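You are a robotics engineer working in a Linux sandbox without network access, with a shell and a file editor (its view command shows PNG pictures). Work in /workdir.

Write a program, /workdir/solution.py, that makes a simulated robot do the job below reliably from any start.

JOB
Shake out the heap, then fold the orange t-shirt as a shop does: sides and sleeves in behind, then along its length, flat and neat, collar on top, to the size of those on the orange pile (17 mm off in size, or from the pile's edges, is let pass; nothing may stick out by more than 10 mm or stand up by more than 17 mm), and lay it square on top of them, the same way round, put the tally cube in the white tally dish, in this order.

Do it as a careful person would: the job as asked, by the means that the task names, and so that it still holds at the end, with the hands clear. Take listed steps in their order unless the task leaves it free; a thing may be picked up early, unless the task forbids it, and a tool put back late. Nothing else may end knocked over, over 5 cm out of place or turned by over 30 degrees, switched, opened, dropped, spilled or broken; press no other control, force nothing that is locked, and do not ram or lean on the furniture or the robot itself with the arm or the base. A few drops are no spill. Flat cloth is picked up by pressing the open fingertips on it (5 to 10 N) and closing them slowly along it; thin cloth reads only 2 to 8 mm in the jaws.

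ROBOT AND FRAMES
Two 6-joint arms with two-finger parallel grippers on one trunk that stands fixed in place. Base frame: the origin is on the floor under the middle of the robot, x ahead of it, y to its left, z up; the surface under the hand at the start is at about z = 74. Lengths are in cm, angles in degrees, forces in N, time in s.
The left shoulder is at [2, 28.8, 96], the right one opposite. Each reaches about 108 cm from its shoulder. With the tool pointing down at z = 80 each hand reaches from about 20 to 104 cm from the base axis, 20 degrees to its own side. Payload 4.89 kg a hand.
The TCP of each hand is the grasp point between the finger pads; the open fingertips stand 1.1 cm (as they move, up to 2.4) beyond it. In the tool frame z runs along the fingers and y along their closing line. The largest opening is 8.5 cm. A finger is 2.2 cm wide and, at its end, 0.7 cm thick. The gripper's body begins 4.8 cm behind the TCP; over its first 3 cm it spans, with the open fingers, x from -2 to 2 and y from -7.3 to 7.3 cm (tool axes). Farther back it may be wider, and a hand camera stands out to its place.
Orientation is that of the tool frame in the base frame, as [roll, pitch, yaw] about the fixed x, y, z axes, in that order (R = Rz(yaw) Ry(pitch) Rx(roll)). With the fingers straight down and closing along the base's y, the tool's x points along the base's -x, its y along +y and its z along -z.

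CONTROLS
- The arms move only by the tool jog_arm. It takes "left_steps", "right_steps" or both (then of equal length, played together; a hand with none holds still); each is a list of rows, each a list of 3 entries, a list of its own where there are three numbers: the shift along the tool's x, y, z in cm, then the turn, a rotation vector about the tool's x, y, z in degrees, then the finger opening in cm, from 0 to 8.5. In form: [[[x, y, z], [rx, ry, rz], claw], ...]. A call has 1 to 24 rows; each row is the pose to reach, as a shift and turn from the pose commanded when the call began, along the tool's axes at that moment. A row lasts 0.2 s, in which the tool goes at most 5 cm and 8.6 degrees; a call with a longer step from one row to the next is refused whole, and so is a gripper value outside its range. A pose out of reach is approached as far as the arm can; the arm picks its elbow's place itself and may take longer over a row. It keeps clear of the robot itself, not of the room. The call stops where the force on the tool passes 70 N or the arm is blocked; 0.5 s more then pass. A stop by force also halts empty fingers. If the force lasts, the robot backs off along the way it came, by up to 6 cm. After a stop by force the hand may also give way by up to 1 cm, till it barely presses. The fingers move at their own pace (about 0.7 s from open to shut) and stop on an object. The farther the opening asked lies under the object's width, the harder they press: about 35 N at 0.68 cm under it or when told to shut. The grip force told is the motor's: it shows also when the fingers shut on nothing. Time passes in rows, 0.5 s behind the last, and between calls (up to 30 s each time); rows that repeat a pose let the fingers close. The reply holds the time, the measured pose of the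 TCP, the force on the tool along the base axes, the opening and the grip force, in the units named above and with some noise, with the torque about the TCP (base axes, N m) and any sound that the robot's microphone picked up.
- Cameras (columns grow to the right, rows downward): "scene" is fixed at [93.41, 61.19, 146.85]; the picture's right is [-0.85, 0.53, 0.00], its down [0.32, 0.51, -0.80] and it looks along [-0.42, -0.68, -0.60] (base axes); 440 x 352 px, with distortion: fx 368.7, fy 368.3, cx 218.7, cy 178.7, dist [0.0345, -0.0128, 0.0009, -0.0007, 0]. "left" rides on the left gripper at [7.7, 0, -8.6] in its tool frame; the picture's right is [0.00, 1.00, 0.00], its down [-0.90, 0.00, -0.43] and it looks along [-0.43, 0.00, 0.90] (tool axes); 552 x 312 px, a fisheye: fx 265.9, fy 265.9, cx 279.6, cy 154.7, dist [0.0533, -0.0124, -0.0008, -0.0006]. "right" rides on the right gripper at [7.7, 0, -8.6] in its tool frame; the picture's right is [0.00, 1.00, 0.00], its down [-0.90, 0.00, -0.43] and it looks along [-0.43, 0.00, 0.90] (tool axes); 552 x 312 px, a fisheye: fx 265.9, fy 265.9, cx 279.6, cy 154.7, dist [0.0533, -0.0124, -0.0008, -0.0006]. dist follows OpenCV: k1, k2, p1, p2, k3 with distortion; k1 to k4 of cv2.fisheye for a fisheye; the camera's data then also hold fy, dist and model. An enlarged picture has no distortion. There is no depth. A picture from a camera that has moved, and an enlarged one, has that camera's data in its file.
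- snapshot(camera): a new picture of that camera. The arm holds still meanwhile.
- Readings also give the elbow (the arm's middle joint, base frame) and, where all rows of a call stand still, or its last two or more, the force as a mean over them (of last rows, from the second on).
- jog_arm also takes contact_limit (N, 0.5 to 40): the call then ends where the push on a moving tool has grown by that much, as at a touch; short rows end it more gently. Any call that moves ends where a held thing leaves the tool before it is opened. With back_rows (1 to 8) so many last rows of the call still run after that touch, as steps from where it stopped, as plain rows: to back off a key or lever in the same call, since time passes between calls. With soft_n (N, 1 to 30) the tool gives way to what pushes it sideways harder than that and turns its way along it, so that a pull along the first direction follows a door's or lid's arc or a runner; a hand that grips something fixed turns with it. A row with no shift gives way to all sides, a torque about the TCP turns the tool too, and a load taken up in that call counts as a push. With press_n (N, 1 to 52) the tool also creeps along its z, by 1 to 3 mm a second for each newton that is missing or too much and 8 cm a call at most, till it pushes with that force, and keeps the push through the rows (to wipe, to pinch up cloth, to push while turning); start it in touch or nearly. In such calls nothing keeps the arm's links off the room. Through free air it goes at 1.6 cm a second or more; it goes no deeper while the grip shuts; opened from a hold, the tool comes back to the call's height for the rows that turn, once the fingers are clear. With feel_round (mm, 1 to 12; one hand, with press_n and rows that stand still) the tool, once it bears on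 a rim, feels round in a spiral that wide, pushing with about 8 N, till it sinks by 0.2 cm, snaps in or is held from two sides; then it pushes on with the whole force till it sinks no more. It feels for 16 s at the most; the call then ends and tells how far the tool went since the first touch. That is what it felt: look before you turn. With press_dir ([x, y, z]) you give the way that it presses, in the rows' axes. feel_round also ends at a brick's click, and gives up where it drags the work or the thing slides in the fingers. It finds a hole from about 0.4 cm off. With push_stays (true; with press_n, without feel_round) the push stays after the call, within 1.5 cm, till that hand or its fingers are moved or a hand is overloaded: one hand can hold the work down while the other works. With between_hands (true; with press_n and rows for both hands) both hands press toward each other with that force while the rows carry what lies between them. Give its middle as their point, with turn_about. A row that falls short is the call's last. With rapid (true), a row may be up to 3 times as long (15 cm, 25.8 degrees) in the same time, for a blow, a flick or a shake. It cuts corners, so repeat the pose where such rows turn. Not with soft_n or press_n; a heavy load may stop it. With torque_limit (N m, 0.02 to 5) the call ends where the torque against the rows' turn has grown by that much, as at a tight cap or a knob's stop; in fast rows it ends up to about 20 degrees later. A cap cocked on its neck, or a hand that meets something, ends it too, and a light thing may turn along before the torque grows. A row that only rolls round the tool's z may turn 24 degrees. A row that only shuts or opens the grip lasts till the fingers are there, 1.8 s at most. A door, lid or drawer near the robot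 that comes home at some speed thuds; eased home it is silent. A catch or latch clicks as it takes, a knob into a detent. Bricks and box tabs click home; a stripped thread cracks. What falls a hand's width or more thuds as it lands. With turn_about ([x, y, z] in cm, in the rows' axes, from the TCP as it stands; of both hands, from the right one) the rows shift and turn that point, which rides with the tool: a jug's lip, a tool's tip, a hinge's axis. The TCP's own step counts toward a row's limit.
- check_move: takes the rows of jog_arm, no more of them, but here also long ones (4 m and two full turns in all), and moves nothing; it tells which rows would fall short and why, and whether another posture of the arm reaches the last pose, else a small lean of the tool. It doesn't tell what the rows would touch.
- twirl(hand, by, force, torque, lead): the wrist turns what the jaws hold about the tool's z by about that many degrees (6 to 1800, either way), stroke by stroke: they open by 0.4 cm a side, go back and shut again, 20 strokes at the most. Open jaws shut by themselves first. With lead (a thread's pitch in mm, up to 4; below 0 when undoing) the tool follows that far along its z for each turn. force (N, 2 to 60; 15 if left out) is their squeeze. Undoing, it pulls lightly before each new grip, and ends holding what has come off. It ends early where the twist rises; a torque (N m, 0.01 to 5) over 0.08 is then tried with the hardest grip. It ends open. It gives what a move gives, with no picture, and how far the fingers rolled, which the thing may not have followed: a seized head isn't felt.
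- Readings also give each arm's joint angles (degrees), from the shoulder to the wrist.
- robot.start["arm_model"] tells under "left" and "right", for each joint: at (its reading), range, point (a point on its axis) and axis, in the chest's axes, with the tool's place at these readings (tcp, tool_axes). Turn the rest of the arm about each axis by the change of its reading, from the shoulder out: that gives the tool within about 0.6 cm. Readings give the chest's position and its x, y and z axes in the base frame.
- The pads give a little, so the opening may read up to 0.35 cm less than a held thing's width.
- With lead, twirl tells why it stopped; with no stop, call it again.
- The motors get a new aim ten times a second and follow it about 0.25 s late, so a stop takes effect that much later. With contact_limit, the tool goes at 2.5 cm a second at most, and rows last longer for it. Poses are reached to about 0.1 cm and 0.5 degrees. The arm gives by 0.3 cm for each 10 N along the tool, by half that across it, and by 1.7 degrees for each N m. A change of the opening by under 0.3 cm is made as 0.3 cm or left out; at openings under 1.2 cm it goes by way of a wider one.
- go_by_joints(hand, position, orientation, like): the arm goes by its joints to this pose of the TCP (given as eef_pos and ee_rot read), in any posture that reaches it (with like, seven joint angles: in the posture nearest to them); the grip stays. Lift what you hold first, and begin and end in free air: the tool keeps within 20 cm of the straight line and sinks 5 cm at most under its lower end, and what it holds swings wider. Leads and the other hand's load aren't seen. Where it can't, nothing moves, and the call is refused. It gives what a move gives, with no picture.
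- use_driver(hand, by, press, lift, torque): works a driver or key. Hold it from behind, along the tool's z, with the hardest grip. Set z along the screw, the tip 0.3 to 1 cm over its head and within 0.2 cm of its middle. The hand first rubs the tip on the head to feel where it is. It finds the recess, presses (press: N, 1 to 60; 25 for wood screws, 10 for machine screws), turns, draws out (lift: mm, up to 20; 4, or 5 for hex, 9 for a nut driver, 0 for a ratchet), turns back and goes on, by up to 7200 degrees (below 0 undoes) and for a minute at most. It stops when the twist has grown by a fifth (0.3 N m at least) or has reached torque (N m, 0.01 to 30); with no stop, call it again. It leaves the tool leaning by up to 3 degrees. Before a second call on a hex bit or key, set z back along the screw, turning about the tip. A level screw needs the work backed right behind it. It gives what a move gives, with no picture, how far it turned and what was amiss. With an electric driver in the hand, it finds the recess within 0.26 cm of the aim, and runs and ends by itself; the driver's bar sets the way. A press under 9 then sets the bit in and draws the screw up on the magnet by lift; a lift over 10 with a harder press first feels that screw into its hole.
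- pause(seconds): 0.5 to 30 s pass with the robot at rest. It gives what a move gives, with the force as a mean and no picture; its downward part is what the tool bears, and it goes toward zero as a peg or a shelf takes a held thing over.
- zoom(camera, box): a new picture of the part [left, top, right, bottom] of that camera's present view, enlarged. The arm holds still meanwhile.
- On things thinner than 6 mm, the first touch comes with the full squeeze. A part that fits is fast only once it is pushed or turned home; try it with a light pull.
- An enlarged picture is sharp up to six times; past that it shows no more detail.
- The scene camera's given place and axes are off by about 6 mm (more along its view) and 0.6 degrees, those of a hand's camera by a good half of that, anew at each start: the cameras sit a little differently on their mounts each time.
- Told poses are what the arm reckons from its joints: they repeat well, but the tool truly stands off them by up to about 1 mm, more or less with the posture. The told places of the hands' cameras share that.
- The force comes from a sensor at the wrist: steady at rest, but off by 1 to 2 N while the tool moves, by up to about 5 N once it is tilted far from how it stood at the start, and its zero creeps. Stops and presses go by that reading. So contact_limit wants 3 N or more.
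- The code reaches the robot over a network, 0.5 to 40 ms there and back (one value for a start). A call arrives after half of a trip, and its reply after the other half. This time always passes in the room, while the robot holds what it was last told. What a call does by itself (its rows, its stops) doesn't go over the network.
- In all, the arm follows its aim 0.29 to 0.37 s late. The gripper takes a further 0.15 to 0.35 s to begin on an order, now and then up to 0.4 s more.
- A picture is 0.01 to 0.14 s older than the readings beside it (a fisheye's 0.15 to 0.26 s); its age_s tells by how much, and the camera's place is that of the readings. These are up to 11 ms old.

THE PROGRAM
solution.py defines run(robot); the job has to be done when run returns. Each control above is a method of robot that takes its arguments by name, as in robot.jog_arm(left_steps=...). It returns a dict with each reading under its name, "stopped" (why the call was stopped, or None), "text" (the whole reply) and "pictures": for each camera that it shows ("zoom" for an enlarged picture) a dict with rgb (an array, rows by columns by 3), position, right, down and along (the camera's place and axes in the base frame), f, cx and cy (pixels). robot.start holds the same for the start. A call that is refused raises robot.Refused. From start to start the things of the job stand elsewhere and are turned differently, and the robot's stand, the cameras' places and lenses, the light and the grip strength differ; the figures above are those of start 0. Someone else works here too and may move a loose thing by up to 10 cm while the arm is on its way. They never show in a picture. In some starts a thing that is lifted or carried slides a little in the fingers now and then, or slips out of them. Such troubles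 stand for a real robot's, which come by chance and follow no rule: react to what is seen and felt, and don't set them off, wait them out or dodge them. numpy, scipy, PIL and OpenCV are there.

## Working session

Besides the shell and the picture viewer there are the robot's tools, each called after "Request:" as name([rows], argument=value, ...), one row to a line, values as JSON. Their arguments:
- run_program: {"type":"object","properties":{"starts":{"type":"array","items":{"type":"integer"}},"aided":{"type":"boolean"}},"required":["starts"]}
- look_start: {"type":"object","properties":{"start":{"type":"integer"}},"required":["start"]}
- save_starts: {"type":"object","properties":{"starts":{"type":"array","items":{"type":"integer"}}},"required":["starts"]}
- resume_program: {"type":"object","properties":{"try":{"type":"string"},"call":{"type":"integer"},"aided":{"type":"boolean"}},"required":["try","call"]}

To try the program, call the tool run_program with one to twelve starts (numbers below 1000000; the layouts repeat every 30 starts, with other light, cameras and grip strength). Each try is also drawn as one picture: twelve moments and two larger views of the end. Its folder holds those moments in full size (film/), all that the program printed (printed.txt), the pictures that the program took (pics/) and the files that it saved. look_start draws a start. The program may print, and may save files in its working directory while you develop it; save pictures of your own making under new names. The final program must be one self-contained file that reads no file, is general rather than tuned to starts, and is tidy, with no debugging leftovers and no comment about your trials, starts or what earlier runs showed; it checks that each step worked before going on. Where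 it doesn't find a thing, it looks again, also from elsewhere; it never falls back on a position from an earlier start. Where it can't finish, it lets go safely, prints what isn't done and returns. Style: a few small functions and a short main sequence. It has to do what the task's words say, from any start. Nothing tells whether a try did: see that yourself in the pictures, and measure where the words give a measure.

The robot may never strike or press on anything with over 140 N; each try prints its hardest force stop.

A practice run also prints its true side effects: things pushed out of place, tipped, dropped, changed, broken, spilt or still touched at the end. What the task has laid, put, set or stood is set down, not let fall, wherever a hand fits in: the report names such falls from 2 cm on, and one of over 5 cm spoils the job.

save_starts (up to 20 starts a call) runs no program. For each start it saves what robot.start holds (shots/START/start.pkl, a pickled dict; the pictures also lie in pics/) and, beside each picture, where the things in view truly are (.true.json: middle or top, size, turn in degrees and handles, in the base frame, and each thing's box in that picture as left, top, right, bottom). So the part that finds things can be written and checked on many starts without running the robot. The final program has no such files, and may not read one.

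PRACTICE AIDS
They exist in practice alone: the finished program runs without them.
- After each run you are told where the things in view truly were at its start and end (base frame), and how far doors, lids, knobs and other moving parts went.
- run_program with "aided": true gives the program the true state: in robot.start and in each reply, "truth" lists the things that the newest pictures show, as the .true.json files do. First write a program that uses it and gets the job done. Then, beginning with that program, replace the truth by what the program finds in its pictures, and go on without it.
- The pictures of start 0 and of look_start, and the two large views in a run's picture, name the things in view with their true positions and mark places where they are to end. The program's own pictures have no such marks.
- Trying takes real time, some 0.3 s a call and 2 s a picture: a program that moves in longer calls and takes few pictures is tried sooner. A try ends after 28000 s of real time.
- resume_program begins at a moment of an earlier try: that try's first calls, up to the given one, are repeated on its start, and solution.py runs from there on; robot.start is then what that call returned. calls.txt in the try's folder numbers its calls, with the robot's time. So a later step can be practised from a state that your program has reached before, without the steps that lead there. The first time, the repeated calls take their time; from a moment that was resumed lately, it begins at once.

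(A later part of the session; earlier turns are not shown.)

View /workdir/scenes.png

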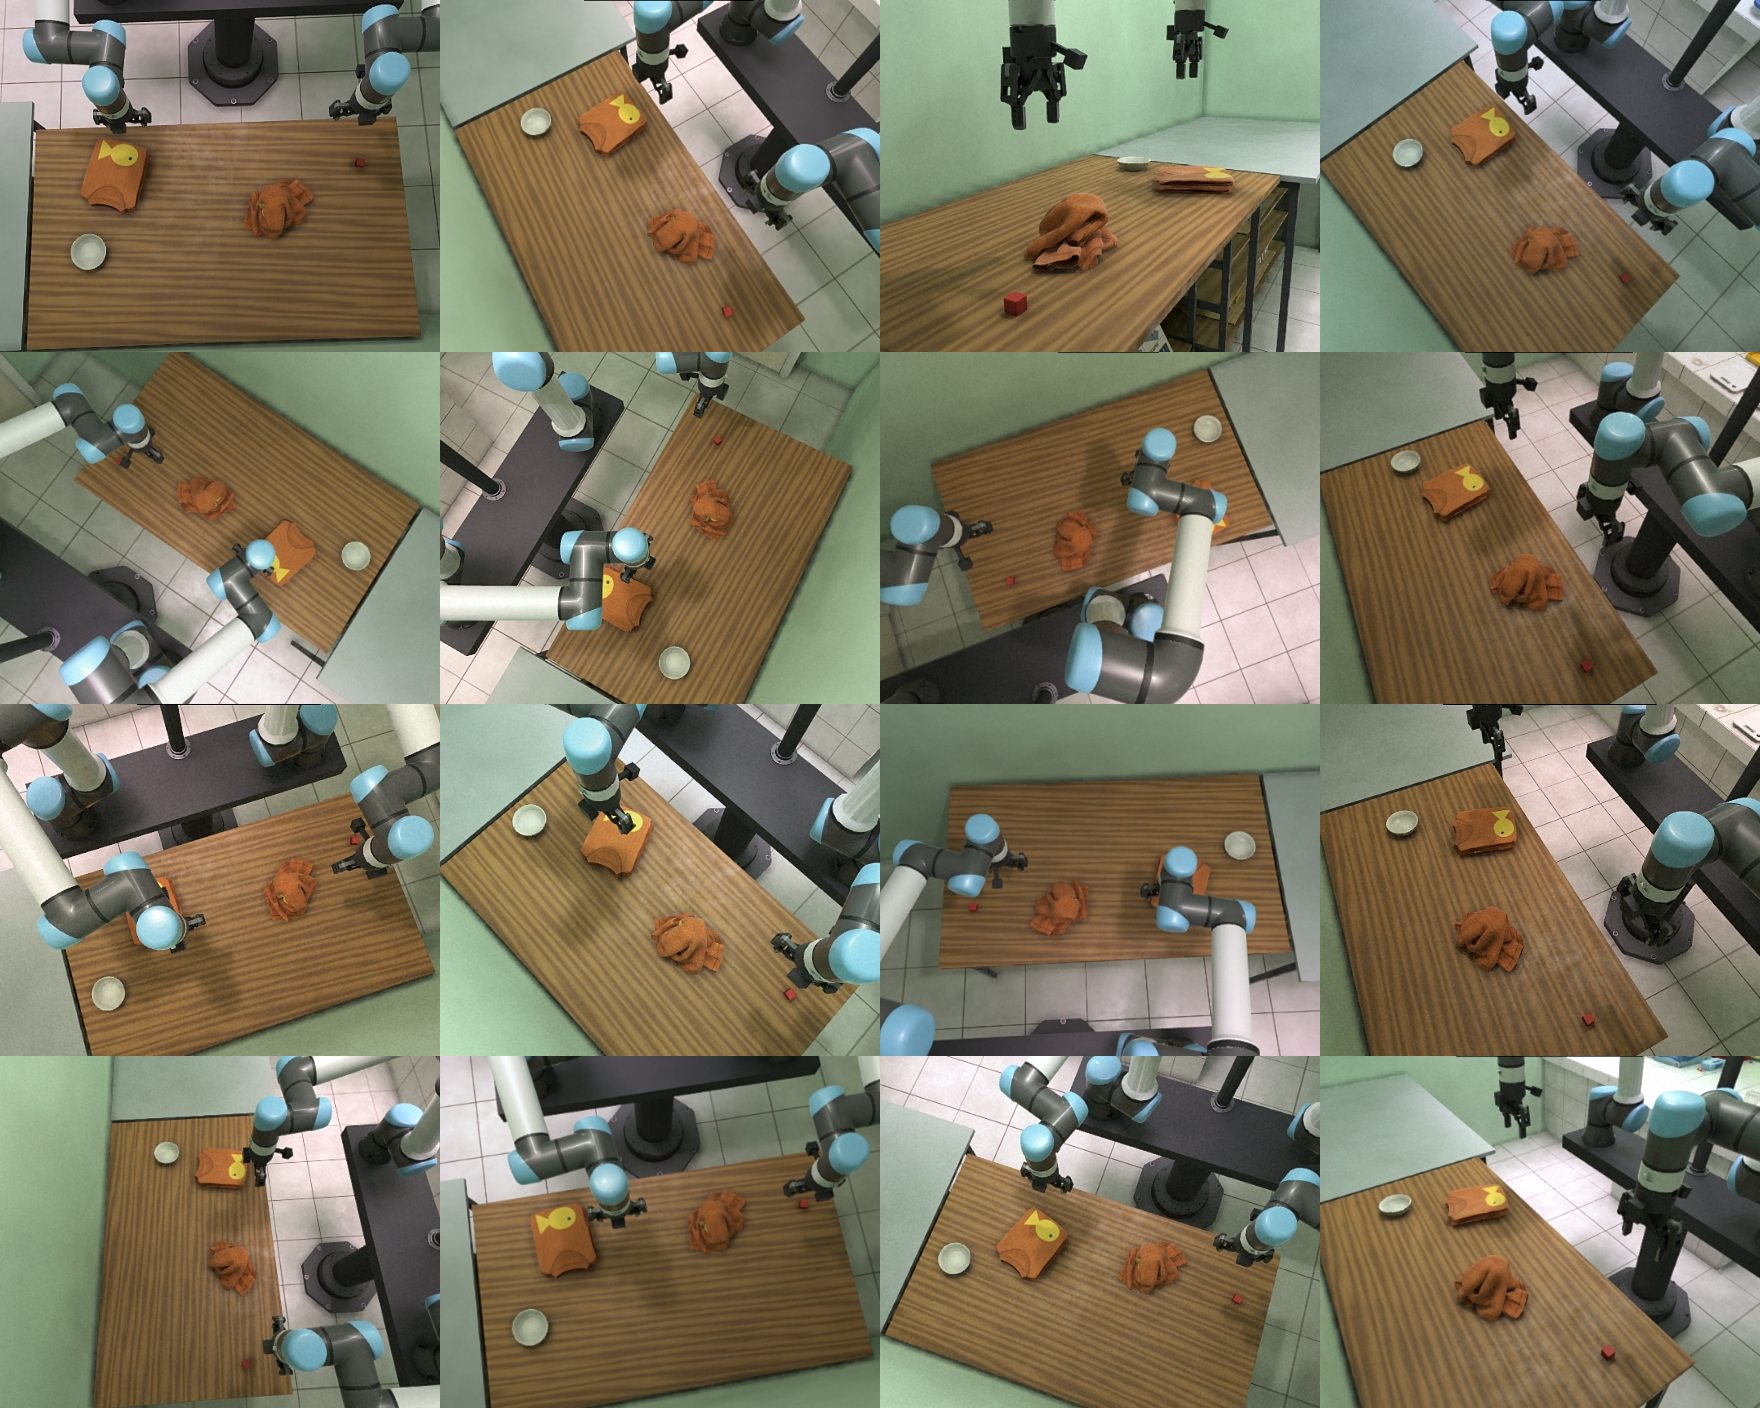

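```bash
mkdir -p /workdir/dev && cd /workdir/dev && cat > base.py <<'EOF'
import numpy as np
import cv2
import pickle, time
from scipy.spatial.transform import Rotation as Rot

TABLE = 74.0
DOWN = np.diag([-1.0, 1.0, -1.0])
CAM_AT = np.array([7.7, 0.0, -8.6])
CAM_TILT = 25.5


def rot(axis, deg):
    axis = np.asarray(axis, float)
    return Rot.from_rotvec(axis / np.linalg.norm(axis) * np.radians(deg)).as_matrix()


def down(yaw=0.0, pitch=0.0, roll=0.0):
    """pitch>0: fingers point ahead (+x before yaw); roll>0: fingers point to +y"""
    return rot([0, 0, 1], yaw) @ rot([1, 0, 0], roll) @ rot([0, 1, 0], -pitch) @ DOWN


class Bot:
    def __init__(self, robot):
        self.r = robot
        self.last = robot.start
        self.pose = {}
        self.grip = {}
        self.n = 0
        for h in ('left', 'right'):
            self.sync(h)
            self.grip[h] = 8.5 if self.last[h + '_width'] > 8.2 else (0.0 if self.last[h + '_gripper_force'] > 5 else self.last[h + '_width'])

    def measured(self, h):
        return (np.array(self.last[h + '_eef_pos'], float),
                Rot.from_euler('xyz', self.last[h + '_ee_rot'], degrees=True).as_matrix())

    def sync(self, h):
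        self.pose[h] = self.measured(h)

    def play(self, paths, **kw):
        n = max(len(p) for p in paths.values())
        for i in range(0, n, 24):
            args = {}
            for h, path in paths.items():
                p0, R0 = self.pose[h]
                part = [path[min(k, len(path) - 1)] for k in range(i, min(n, i + 24))]
                args[h + '_steps'] = [[(R0.T @ (p - p0)).tolist(), Rot.from_matrix(R0.T @ R).as_rotvec(degrees=True).tolist(), float(w)] for p, R, w in part]
                paths[h] = path
            self.last = self.r.jog_arm(**args, **kw)
            for h, path in paths.items():
                p, R, w = path[min(min(n, i + 24) - 1, len(path) - 1)]
                self.pose[h] = (np.array(p, float), R)
                self.grip[h] = w
                if self.last['stopped'] or 'press_n' in kw or np.linalg.norm(self.measured(h)[0] - p) > 1.0:
                    self.sync(h)
            if self.last['stopped']:
                print('stopped', self.last['stopped'])
                break
        return self.last

    def go(self, step=4.5, turn=8.0, hold=0, rows=1, opts={}, **goals):
        """goals: hand=[(p,R,w),...] waypoints, None keeps."""
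        ways = {h: (g if isinstance(g, list) else [g]) for h, g in goals.items()}
        cur = {h: (*self.pose[h], self.grip[h]) for h in ways}
        paths = {h: [] for h in ways}
        for k in range(max(len(w) for w in ways.values())):
            nxt = {}
            n = rows
            for h, w in ways.items():
                g = tuple(w[min(k, len(w) - 1)]) + (None,) * 3
                nxt[h] = tuple(cur[h][j] if g[j] is None else (np.array(g[j], float) if j < 2 else g[j]) for j in range(3))
                n = max(n, np.linalg.norm(nxt[h][0] - cur[h][0]) / step,
                        np.degrees(Rot.from_matrix(cur[h][1].T @ nxt[h][1]).magnitude()) / turn)
            n = int(np.ceil(n - 1e-9))
            for h in ways:
                (p0, R0, w0), (p1, R1, w1) = cur[h], nxt[h]
                rv = Rot.from_matrix(R0.T @ R1).as_rotvec()
                paths[h] += [(p0 + (p1 - p0) * t, R0 @ Rot.from_rotvec(rv * t).as_matrix(), w0 + (w1 - w0) * t) for t in np.arange(1, n + 1) / n]
            cur = nxt
        for h in ways:
            paths[h] += [paths[h][-1]] * hold
        return self.play(paths, **opts)

    def keep(self, res, tag):
        self.n += 1
        pickle.dump({k: v for k, v in res.items()}, open(f'{self.n:02d}_{tag}.pkl', 'wb'))
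        return res

    def snap(self, cam, tag=''):
        res = self.r.snapshot(camera=cam)
        self.keep(res, tag + cam)
        return res['pictures'][cam]

    def zoom(self, cam, box, tag=''):
        res = self.r.zoom(camera=cam, box=[int(b) for b in box])
        self.keep(res, tag + cam + 'zoom')
        return res['pictures']['zoom']

    def say(self, tag=''):
        L = self.last
        print(tag, 't', L['t'], *[f"{h[0]} {L[h+'_eef_pos']} {L[h+'_ee_rot']} F{L[h+'_contact_force']} w{L[h+'_width']} g{L[h+'_gripper_force']}" for h in ('left', 'right') if h + '_eef_pos' in L])


def cam_pose(at, R):
    return (np.array(at, float) - R @ CAM_AT, R)


def thing(res, name):
    t = res['truth']
    t = t['things'] if isinstance(t, dict) else t
    return [x for x in t if x['name'] == name]

EOF
cat > e1.py <<'EOF'
def run(robot):
    b = Bot(robot)
    print(robot.start['truth'])
    sh = thing(robot.start, 'orange t-shirt')[0]
    pile = thing(robot.start, 'folded orange t-shirt')[0]
    c = np.array(sh['centre']); pc = np.array(pile['centre'])
    t0 = time.time()
    R = down(0, -15)
    res = b.go(left=cam_pose([c[0]-8, c[1], 118], R), right=cam_pose([pc[0]-8, pc[1], 115], R))
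    print(res['text'], res.keys(), list(res['pictures']), time.time()-t0)
    b.snap('left'); print(time.time()-t0)
    p = b.zoom('left', [170, 40, 390, 260]); print({k: (v if k != 'rgb' else v.shape) for k, v in p.items()})
    p = b.zoom('left', [0, 0, 552, 312]); print({k: (v if k != 'rgb' else v.shape) for k, v in p.items()})
    b.snap('right')
    p = b.zoom('right', [170, 40, 390, 260]); print({k: (v if k != 'rgb' else v.shape) for k, v in p.items()})
    print(time.time()-t0)
    b.go(left=([c[0], c[1], 92], down(0), 6.0))
    b.say()
    res = b.go(left=([c[0], c[1], 79], down(0), 6.0), step=2)
    b.say()
    res = b.go(left=(None, None, 0), hold=3)
    b.say(); print(time.time()-t0)
    b.snap('scene')
    res = b.go(left=([c[0], c[1], 130], down(0)), right=cam_pose([c[0], c[1]-55, 105], down(90, 60)), hold=3)
    b.say(); print(time.time()-t0)
    print(res['text'])
    b.snap('scene')
    b.snap('right')
    print(robot.snapshot(camera='right')['truth'])
EOF
cat > mk.sh <<'EOF'
#!/bin/bash
cd /workdir/dev; cat "$@" > /workdir/solution.py
EOF
chmod +x mk.sh; ./mk.sh base.py e1.py
```

```text
(no output)
```

Request:
run_program(starts=[0], aided=true)

```text
start 0: the program ran to its end; ended at 12 s after 14 calls; force stops 0; side effects: child tee is still touched; picture: runs/003_start0/film.png
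truly, at the start (base frame, cm): orange t-shirt middle [58.0, -6.3, 77.2], its own corners (two of the hem, then the upper outer ends) [[65.9, -5.5, 74.1], [58.7, -6.7, 74.1], [52.6, 3.3, 74.1], [63.9, -13.7, 74.1]], the middle of its top edge [49.6, -4.5, 74.5], 21% lying open; tally cube middle [59.5, 24.7, 75.2], turned 75.0 degrees; white tally dish top [77.8, -71.4, 74.3], turned -6.0 degrees; folded orange t-shirt middle [64.3, -48.4, 77.1], turned -110.0 degrees; folded orange t-shirt middle [65.3, -48.1, 75.0], turned -112.0 degrees
truly, at the end (base frame, cm): orange t-shirt middle [57.7, -6.3, 120.8], its own corners (two of the hem, then the upper outer ends) [[62.3, -3.8, 112.6], [59.5, -6.5, 118.2], [50.9, -1.0, 114.9], [61.7, -8.3, 103.8]], the middle of its top edge [49.2, -5.4, 118.7], 12% lying open; tally cube middle [59.5, 24.7, 75.2], turned 75.0 degrees; white tally dish top [77.8, -71.4, 74.3], turned -6.0 degrees; folded orange t-shirt middle [64.3, -48.4, 77.1], turned -110.0 degrees; folded orange t-shirt middle [65.3, -48.1, 75.0], turned -112.0 degrees; white tally dish middle [77.8, -71.4, 75.7], turned -6.0 degrees
[179.9, -15.0, 180.0] F[0.4, 0.9, 0.0] w8.51 g0.1
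 t 5.6 l [58.06, -6.33, 79.01] [179.9, -0.1, 180.0] F[0.2, -0.1, 0.7] w5.99 g0.1 r [61.52, -48.47, 104.65] [179.9, -15.0, 180.0] F[0.1, 0.6, 0.1] w8.51 g0.0
 t 8.5 l [58.06, -6.32, 79.0] [180.0, -0.1, -179.9] F[-0.4, 0.3, 1.1] w1.07 g31.1 r [61.51, -48.46, 104.66] [179.9, -15.0, 180.0] F[0.1, 0.6, 0.0] w8.51 g0.1
62.804911851882935
 t 12.2 l [57.93, -6.3, 127.83] [-179.8, 0.2, -179.8] F[0.2, -0.4, -0.9] w1.07 g31.0 r [57.99, -50.02, 107.34] [-179.9, 59.9, -90.1] F[-0.9, -0.8, -1.6] w8.51 g0.1
107.67364382743835
t: 12.2
left_eef_pos: [57.93, -6.3, 127.83]
left_ee_rot: [-179.8, 0.2, -179.8]
left_contact_force: [0.2, -0.4, -0.9]
left_torque: [0.02, 0.01, 0.01]
left_width: 1.07
left_gripper_force: 31.0
left_joint angles: [32.0, 46.2, 0.0, 1.1, 47.6, 89.9, 32.2]
left_elbow: [31.62, 25.2, 125.4]
left hand out of reach, approached as far as the arm can: row 14 (row 14: joint 3 at its end (1 is at the shoulder); short by 2.2 cm and 0.0 degrees)
right_eef_pos: [57.99, -50.02, 107.34]
right_ee_rot: [-179.9, 59.9, -90.1]
right_contact_force: [-0.9, -0.8, -1.6]
right_torque: [0.24, -0.05, -0.07]
right_width: 8.51
right_gripper_force: 0.1
right_joint angles: [-42.2, 18.3, 0.0, 85.5, 54.7, 50.0, -151.0]
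right_elbow: [16.3, -50.41, 136.39]
left joints allow a turn about the tool's z of: [200.0, -140.0]
right joints allow a turn about the tool's z of: [320.0, -20.0]
chest position: [-0.0, -0.0, 95.99]
chest axes: [[1.0, 0.0, 0.0], [0.0, 1.0, 0.0], [0.0, 0.0, 1.0]]
[{'name': 'orange t-shirt', 'centre': [57.7, -6.3, 120.8], 'corners': [[49.1, -8.3, 122.4], [64.5, -9.5, 119.4], [66.4, -3.3, 116.9], [50.1, 0.2, 116.0]], 'top_z': 130.1, 'own_corners': [[62.3, -3.7, 112.6], [59.5, -6.5, 118.2], [50.8, -1.0, 114.9], [61.7, -8.3, 103.8]], 'lies_open': 0.12, 'neck': [49.2, -5.4, 118.7]}, {'name': 'tally cube', 'centre': [59.5, 24.7, 75.2], 'size': [2.5, 2.5, 2.5], 'yaw': 75.0, 'tilt': 0, 'foot_top_z': [74.0, 76.5]}, {'name': 'white tally dish', 'top': [77.8, -71.4, 74.3], 'size': [5.6, 5.6], 'yaw': -6.0}, {'name': 'folded orange t-shirt', 'centre': [64.3, -48.4, 77.1], 'size': [18.9, 22.9, 2.1], 'yaw': -110.0, 'tilt': 0, 'foot_top_z': [76.1, 78.2]}, {'name': 'folded orange t-shirt', 'centre': [65.3, -48.1, 75.0], 'size': [18.9, 22.9, 2.1], 'yaw': -112.0, 'tilt': 0, 'foot_top_z': [73.8, 76.2]}, {'name': 'white tally dish', 'centre': [77.8, -71.4, 75.7], 'size': [11.0, 10.7, 3.3], 'yaw': -6.0, 'tilt': 0, 'foot_top_z': [74.0, 77.3]}]
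```

```bash
cd /workdir; ls; ls -R tries 2>/dev/null | head -60
```

```text
dev
pics
runs
scenes.png
shots
solution.py
start0
```

```bash
cd /workdir; ls -R runs/003_start0 | head -80; cat runs/003_start0/printed.txt | cut -c1-700; cat runs/003_start0/calls.txt | cut -c1-200
```

```text
runs/003_start0:
01_left.pkl
02_leftzoom.pkl
03_leftzoom.pkl
04_right.pkl
05_rightzoom.pkl
06_scene.pkl
07_scene.pkl
08_right.pkl
calls.txt
film
film.png
pics
printed.txt
solution.py

runs/003_start0/film:
00_0s.png
01_0s.png
02_6s.png
03_6s.png
04_6s.png
05_9s.png
06_9s.png
07_12s.png
08_12s.png
09_12s.png
10_12s.png
11_12s.png

runs/003_start0/pics:
000_left.json
000_left.png
000_right.json
000_right.png
000_scene.json
000_scene.png
002_left.json
002_left.png
003_zoom.json
003_zoom.png
004_zoom.json
004_zoom.png
005_right.json
005_right.png
006_zoom.json
006_zoom.png
011_scene.json
011_scene.png
013_scene.json
013_scene.png
014_right.json
014_right.png
015_right.json
015_right.png
[{'name': 'orange t-shirt', 'centre': [58.0, -6.3, 77.2], 'corners': [[48.0, -2.4, 74.2], [65.6, -15.9, 74.3], [68.3, -11.0, 74.3], [52.7, 5.2, 74.8]], 'top_z': 85.1, 'own_corners': [[65.9, -5.5, 74.1], [58.7, -6.7, 74.1], [52.6, 3.3, 74.1], [63.9, -13.7, 74.1]], 'lies_open': 0.21, 'neck': [49.6, -4.5, 74.5]}, {'name': 'tally cube', 'centre': [59.5, 24.7, 75.2], 'size': [2.5, 2.5, 2.5], 'yaw': 75.0, 'tilt': 0, 'foot_top_z': [74.0, 76.5]}, {'name': 'white tally dish', 'top': [77.8, -71.4, 74.3], 'size': [5.6, 5.6], 'yaw': -6.0}, {'name': 'folded orange t-shirt', 'centre': [64.3, -48.4, 77.1], 'size': [18.9, 22.9, 2.1], 'yaw': -110.0, 'tilt': 0, 'foot_top_z': [76.1, 78.2]}, {'name': 'folded or
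t: 1.8
left_eef_pos: [55.17, -6.36, 107.7]
left_ee_rot: [179.8, -14.9, -179.9]
left_contact_force: [-0.2, 0.3, -0.7]
left_torque: [-0.08, 0.01, 0.02]
left_width: 8.51
left_gripper_force: 0.1
left_joint angles: [30.7, 33.4, 0.0, 53.9, 74.3, 82.6, 29.9]
left_elbow: [25.81, 29.51, 131.49]
right_eef_pos: [61.43, -48.44, 104.64]
right_ee_rot: [179.9, -15.1, 180.0]
right_contact_force: [0.5, 1.0, 0.1]
right_torque: [-0.16, 0.05, 0.02]
right_width: 8.51
right_gripper_force: 0.1
right_joint angles: [-18.5, 16.7, 0.0, 82.4, 84.7, 94.6, -17.9]
right_elbow: [17.8, -45.21, 136.71]
left joints allow a turn about the tool's z of: [200.0, -140.0]
right joints allow a turn about the tool's z of: [190.0, -150.0]
chest position: [0.01, -0.01, 95.99]
chest axes: [[1.0, 0.0, -0.0001], [0.0, 1.0, 0.0001], [0.0001, -0.0001, 1.0]] dict_keys(['stopped', 'text', 't', 'left_eef_pos', 'left_ee_rot', 'left_contact_force', 'left_torque', 'left_width', 'left_gripper_force', 'left_joint angles', 'left_elbow', 'right_eef_pos', 'right_ee_rot', 'right_contact_force', 'right_torque', 'right_width', 'right_gripper_force', 'right_joint angles', 'right_elbow', "left joints allow a turn about the tool's z of", "right joints allow a turn about the tool's z of", 'chest position', 'chest axes', 'truth', 'pictures']) [] 2.1452343463897705
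3.7341434955596924
{'position': array([ 50.05,  -6.42, 117.99]), 'right': array([-6.e-04,  1.e+00,  3.e-03]), 'down': array([ 0.9828, -0.    ,  0.1849]), 'along': array([ 0.1849,  0.003 , -0.9828]), 'f': 598.5, 'cx': 274.8, 'cy': 288.9, 'age_s': 0.233, 'rgb': (552, 552, 3)}
{'position': array([ 50.06,  -6.41, 117.99]), 'right': array([-7.0e-04,  1.0e+00,  2.7e-03]), 'down': array([9.828e-01, 2.000e-04, 1.847e-01]), 'along': array([ 0.1847,  0.0028, -0.9828]), 'f': 128.7, 'cx': 275.8, 'cy': 275.8, 'age_s': 0.24, 'rgb': (552, 552, 3)}
{'position': array([ 56.28, -48.48, 115.02]), 'right': array([-0.    ,  1.    ,  0.0022]), 'down': array([ 9.834e-01, -4.000e-04,  1.814e-01]), 'along': array([ 0.1814,  0.0022, -0.9834]), 'f': 598.5, 'cx': 274.8, 'cy': 288.9, 'age_s': 0.216, 'rgb': (552, 552, 3)}
8.447636842727661
 t 3.5 l [58.02, -6.3, 92.01] [179.8, -0.2, 180.0] F[-0.3, 0.0, 0.1] w5.96 g0.1 r [61.44, -48.42, 104.64] [179.9, -15.0, 180.0] F[0.4, 0.9, 0.0] w8.51 g0.1
 t 5.6 l [58.06, -6.33, 79.01] [179.9, -0.1, 180.0] F[0.2, -0.1, 0.7] w5.99 g0.1 r [61.52, -48.47, 104.65] [179.9, -15.0, 180.0] F[0.1, 0.6, 0.1] w8.51 g0.0
 t 8.5 l [58.06, -6.32, 79.0] [180.0, -0.1, -179.9] F[-0.4, 0.3, 1.1] w1.07 g31.1 r [61.51, -48.46, 104.66] [179.9, -15.0, 180.0] F[0.1, 0.6, 0.0] w8.51 g0.1
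62.804911851882935
 t 12.2 l [57.93, -6.3, 127.83] [-179.8, 0.2, -179.8] F[0.2, -0.4, -0.9] w1.07 g31.0 r [57.99, -50.02, 107.34] [-179.9, 59.9, -90.1] F[-0.9, -0.8, -1.6] w8.51 g0.1
107.67364382743835
t: 12.2
left_eef_pos: [57.93, -6.3, 127.83]
left_ee_rot: [-179.8, 0.2, -179.8]
left_contact_force: [0.2, -0.4, -0.9]
left_torque: [0.02, 0.01, 0.01]
left_width: 1.07
left_gripper_force: 31.0
left_joint angles: [32.0, 46.2, 0.0, 1.1, 47.6, 89.9, 32.2]
left_elbow: [31.62, 25.2, 125.4]
left hand out of reach, approached as far as the arm can: row 14 (row 14: joint 3 at its end (1 is at the shoulder); short by 2.2 cm and 0.0 degrees)
right_eef_pos: [57.99, -50.02, 107.34]
right_ee_rot: [-179.9, 59.9, -90.1]
right_contact_force: [-0.9, -0.8, -1.6]
right_torque: [0.24, -0.05, -0.07]
right_width: 8.51
right_gripper_force: 0.1
right_joint angles: [-42.2, 18.3, 0.0, 85.5, 54.7, 50.0, -151.0]
right_elbow: [16.3, -50.41, 136.39]
left joints allow a turn about the tool's z of: [200.0, -140.0]
right joints allow a turn about the tool's z of: [320.0, -20.0]
chest position: [-0.0, -0.0, 95.99]
chest axes: [[1.0, 0.0, 0.0], [0.0, 1.0, 0.0], [0.0, 0.0, 1.0]]
[{'name': 'orange t-shirt', 'centre': [57.7, -6.3, 120.8], 'corners': [[49.1, -8.3, 122.4], [64.5, -9.5, 119.4], [66.4, -3.3, 116.9], [50.1, 0.2, 116.0]], 'top_z': 130.1, 'own_corners': [[62.3, -3.7, 112.6], [59.5, -6.5, 118.2], [50.8, -1.0, 114.9], [61.7, -8.3, 103.8]], 'lies_open': 0.12, 'neck': [49.2, -5.4, 118.7]}, {'name': 'tally cube', 'centre': [59.5, 24.7, 75.2], 'size': [2.5, 2.5, 2.5], 'yaw': 75.0, 'tilt': 0, 'foot_top_z': [74.0, 76.5]}, {'name': 'white tally dish', 'top': [77.8, -71.4, 74.3], 'size': [5.6, 5.6], 'yaw': -6.0}, {'name': 'folded orange t-shirt', 'centre': [64.3, -48.4, 77.1], 'size': [18.9, 22.9, 2.1], 'yaw': -110.0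, 'tilt': 0, 'foot_top_z': [76.1, 78.2]}, {'name': '
1 1.8 s jog_arm
2 1.8 s snapshot
3 1.9 s zoom
4 1.9 s zoom
5 1.9 s snapshot
6 2.0 s zoom
7 3.5 s jog_arm
8 5.6 s jog_arm
9 8.5 s jog_arm
10 8.6 s snapshot
11 12.2 s jog_arm
12 12.2 s snapshot
13 12.2 s snapshot
14 12.2 s snapshot
```

View /workdir/runs/003_start0/film.png

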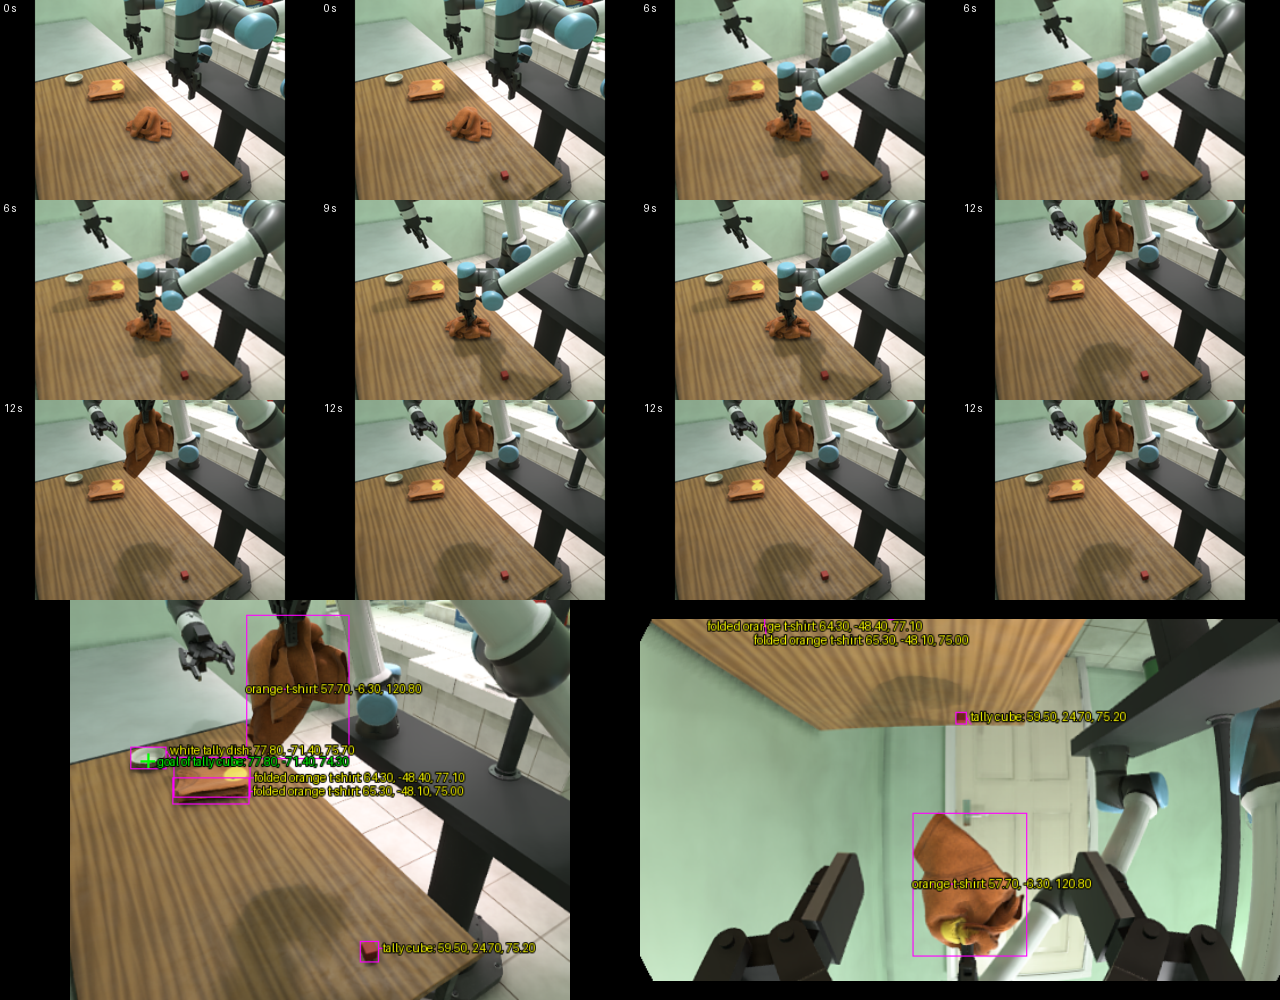

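```bash
cd /workdir/dev; cat > mont.py <<'EOF'
import sys, cv2, numpy as np
def mont(files, out, cols=3, size=None):
    ims=[cv2.imread(f) if isinstance(f,str) else f for f in files]
    if size: ims=[cv2.resize(i,None,fx=size/max(i.shape[:2]),fy=size/max(i.shape[:2]),interpolation=cv2.INTER_AREA if size<max(i.shape[:2]) else cv2.INTER_CUBIC) for i in ims]
    for i,f in zip(ims,files):
        if isinstance(f,str): cv2.putText(i,f.split('/')[-1][:-4],(3,14),0,0.5,(255,255,255),1)
    H=max(i.shape[0] for i in ims); W=max(i.shape[1] for i in ims)
    ims=[np.pad(i,((0,H-i.shape[0]),(0,W-i.shape[1]),(0,0))) for i in ims]
    cols=min(cols,len(ims))
    while len(ims)%cols: ims.append(np.zeros_like(ims[0]))
    cv2.imwrite(out,np.vstack([np.hstack(ims[r:r+cols]) for r in range(0,len(ims),cols)]))
if __name__=='__main__':
    mont(sys.argv[3:], '/workdir/m.png', int(sys.argv[1]), int(sys.argv[2]) or None)
EOF
cd ../runs/003_start0/pics; python3 /workdir/dev/mont.py 2 700 003_zoom.png 006_zoom.png 004_zoom.png 002_left.png
```

```text
(no output)
```

View /workdir/m.png

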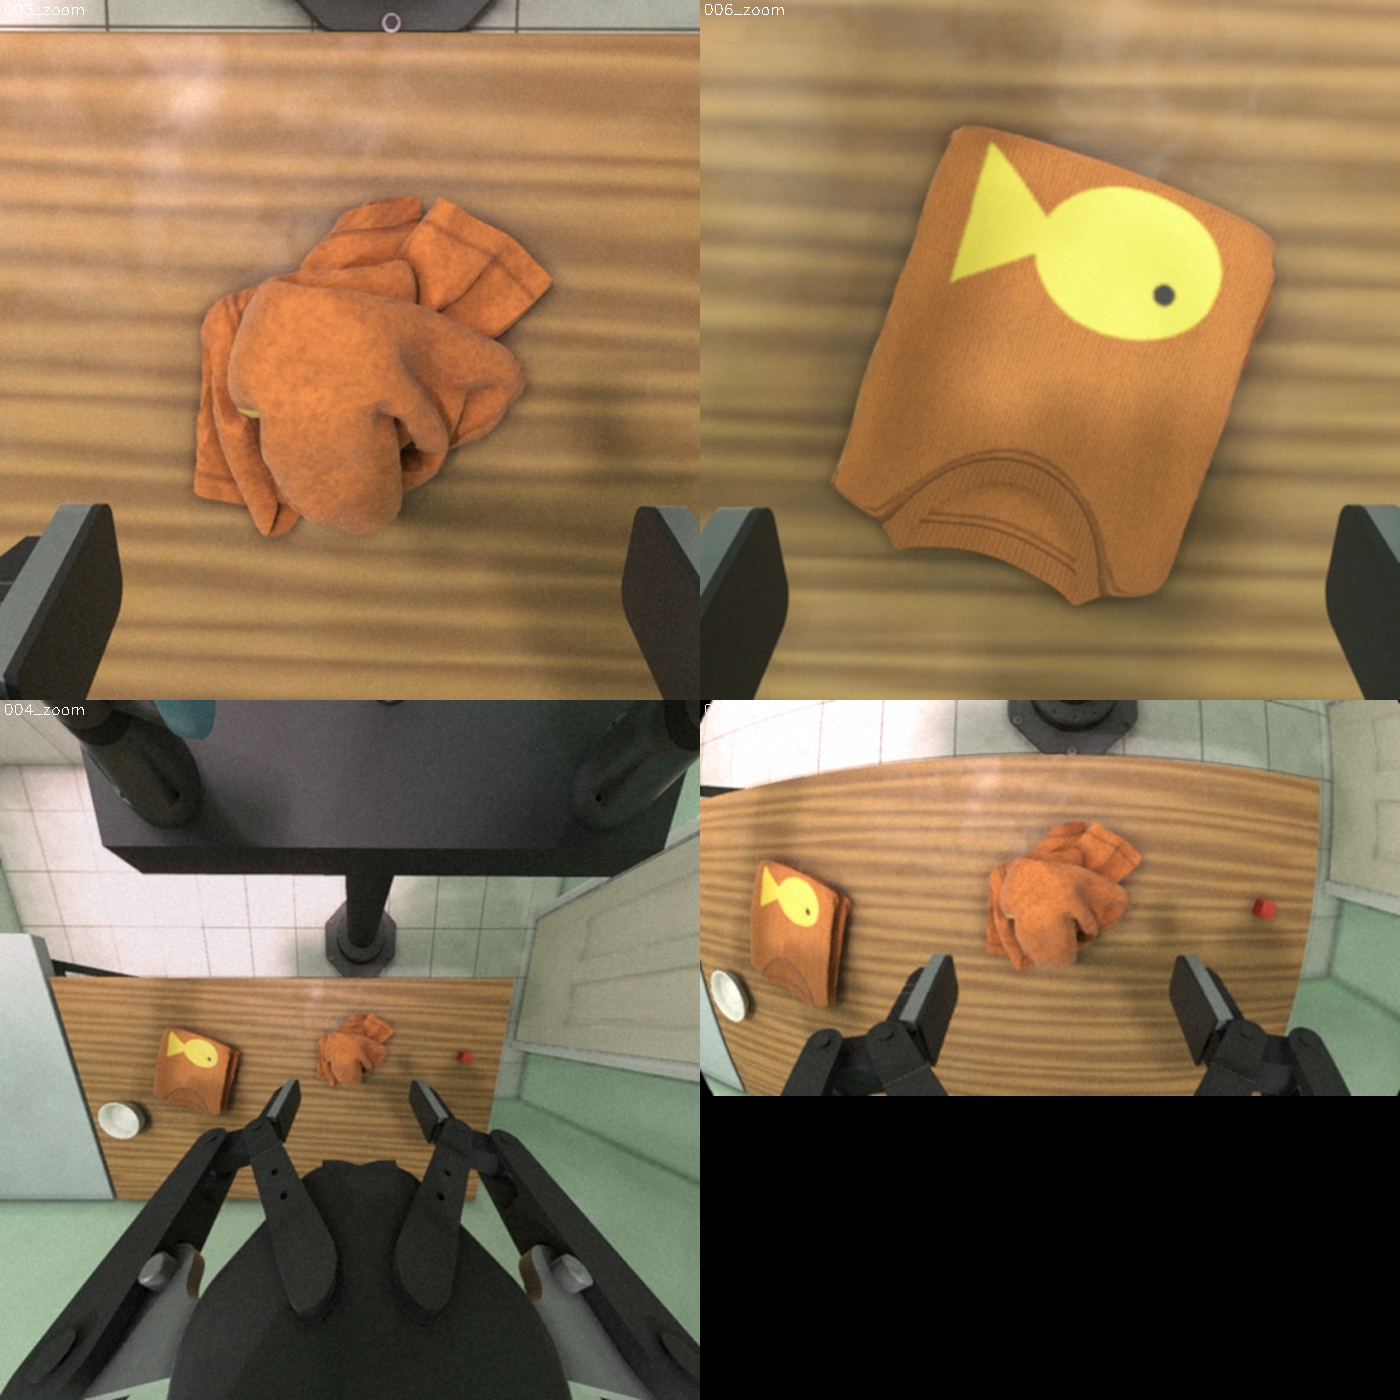

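```bash
cd /workdir/dev && cat > e2.py <<'EOF'
def tr(b, tag):
    res = b.r.snapshot(camera='scene'); b.keep(res, tag)
    t = thing(res, 'orange t-shirt')
    print(tag, 'T', res['t'], round(time.time() - T0), t and {k: t[0][k] for k in ('centre', 'own_corners', 'neck', 'top_z', 'lies_open')})
T0 = time.time()
def run(robot):
    b = Bot(robot)
    sh = thing(robot.start, 'orange t-shirt')[0]
    c = np.array(sh['centre']); oc = np.array(sh['own_corners'])
    a = np.degrees(np.arctan2(*(oc[0] - c)[1::-1])) - 6
    Z = rot([0, 0, 1], a)
    pl = oc[2] + Z @ np.array([-0.6, -2.8, 0]); pr = oc[3] + Z @ np.array([-2.4, 0.9, 0])
    Rl = down(a - 37); Rr = down(a + 90)
    pl[2] = pr[2] = 84
    b.go(left=(pl + [0, 0, 8], Rl, 4.0), right=(pr + [0, 0, 8], Rr, 4.0)); b.say()
    pl[2] = pr[2] = 77.2
    b.go(left=(pl, Rl, 4.0), right=(pr, Rr, 4.0)); b.say(); print(b.last['text'])
    b.snap('left'); b.snap('right')
    b.go(left=(None,), right=(None,), rows=4, opts=dict(press_n=7)); b.say('press'); print(b.last['text'])
    b.go(left=(None, None, 0), right=(None, None, 0), rows=6, hold=2, opts=dict(press_n=7)); b.say('closed'); print(b.last['text'])
    tr(b, 'closed')
    b.snap('left'); b.snap('right')
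    m = (pl + pr) / 2
    x, y = 62, m[1]
    b.go(left=[(pl + [0, 0, 8],), ([x, y + 14, 105], down(-90)), ([x, y + 21, 122], down(-90))], right=[(pr + [0, 0, 8],), ([x, y - 14, 105], down(90)), ([x, y - 21, 122], down(90))], hold=2); b.say('up'); print(b.last['text'])
    tr(b, 'up')
    b.snap('left'); b.snap('right')
    for d in (23, 24.5):
        b.go(left=([x, y + d, 122],), right=([x, y - d, 122],), hold=2); b.say('stretch')
        tr(b, 'stretch')
EOF
./mk.sh base.py e2.py
```

```text
(no output)
```

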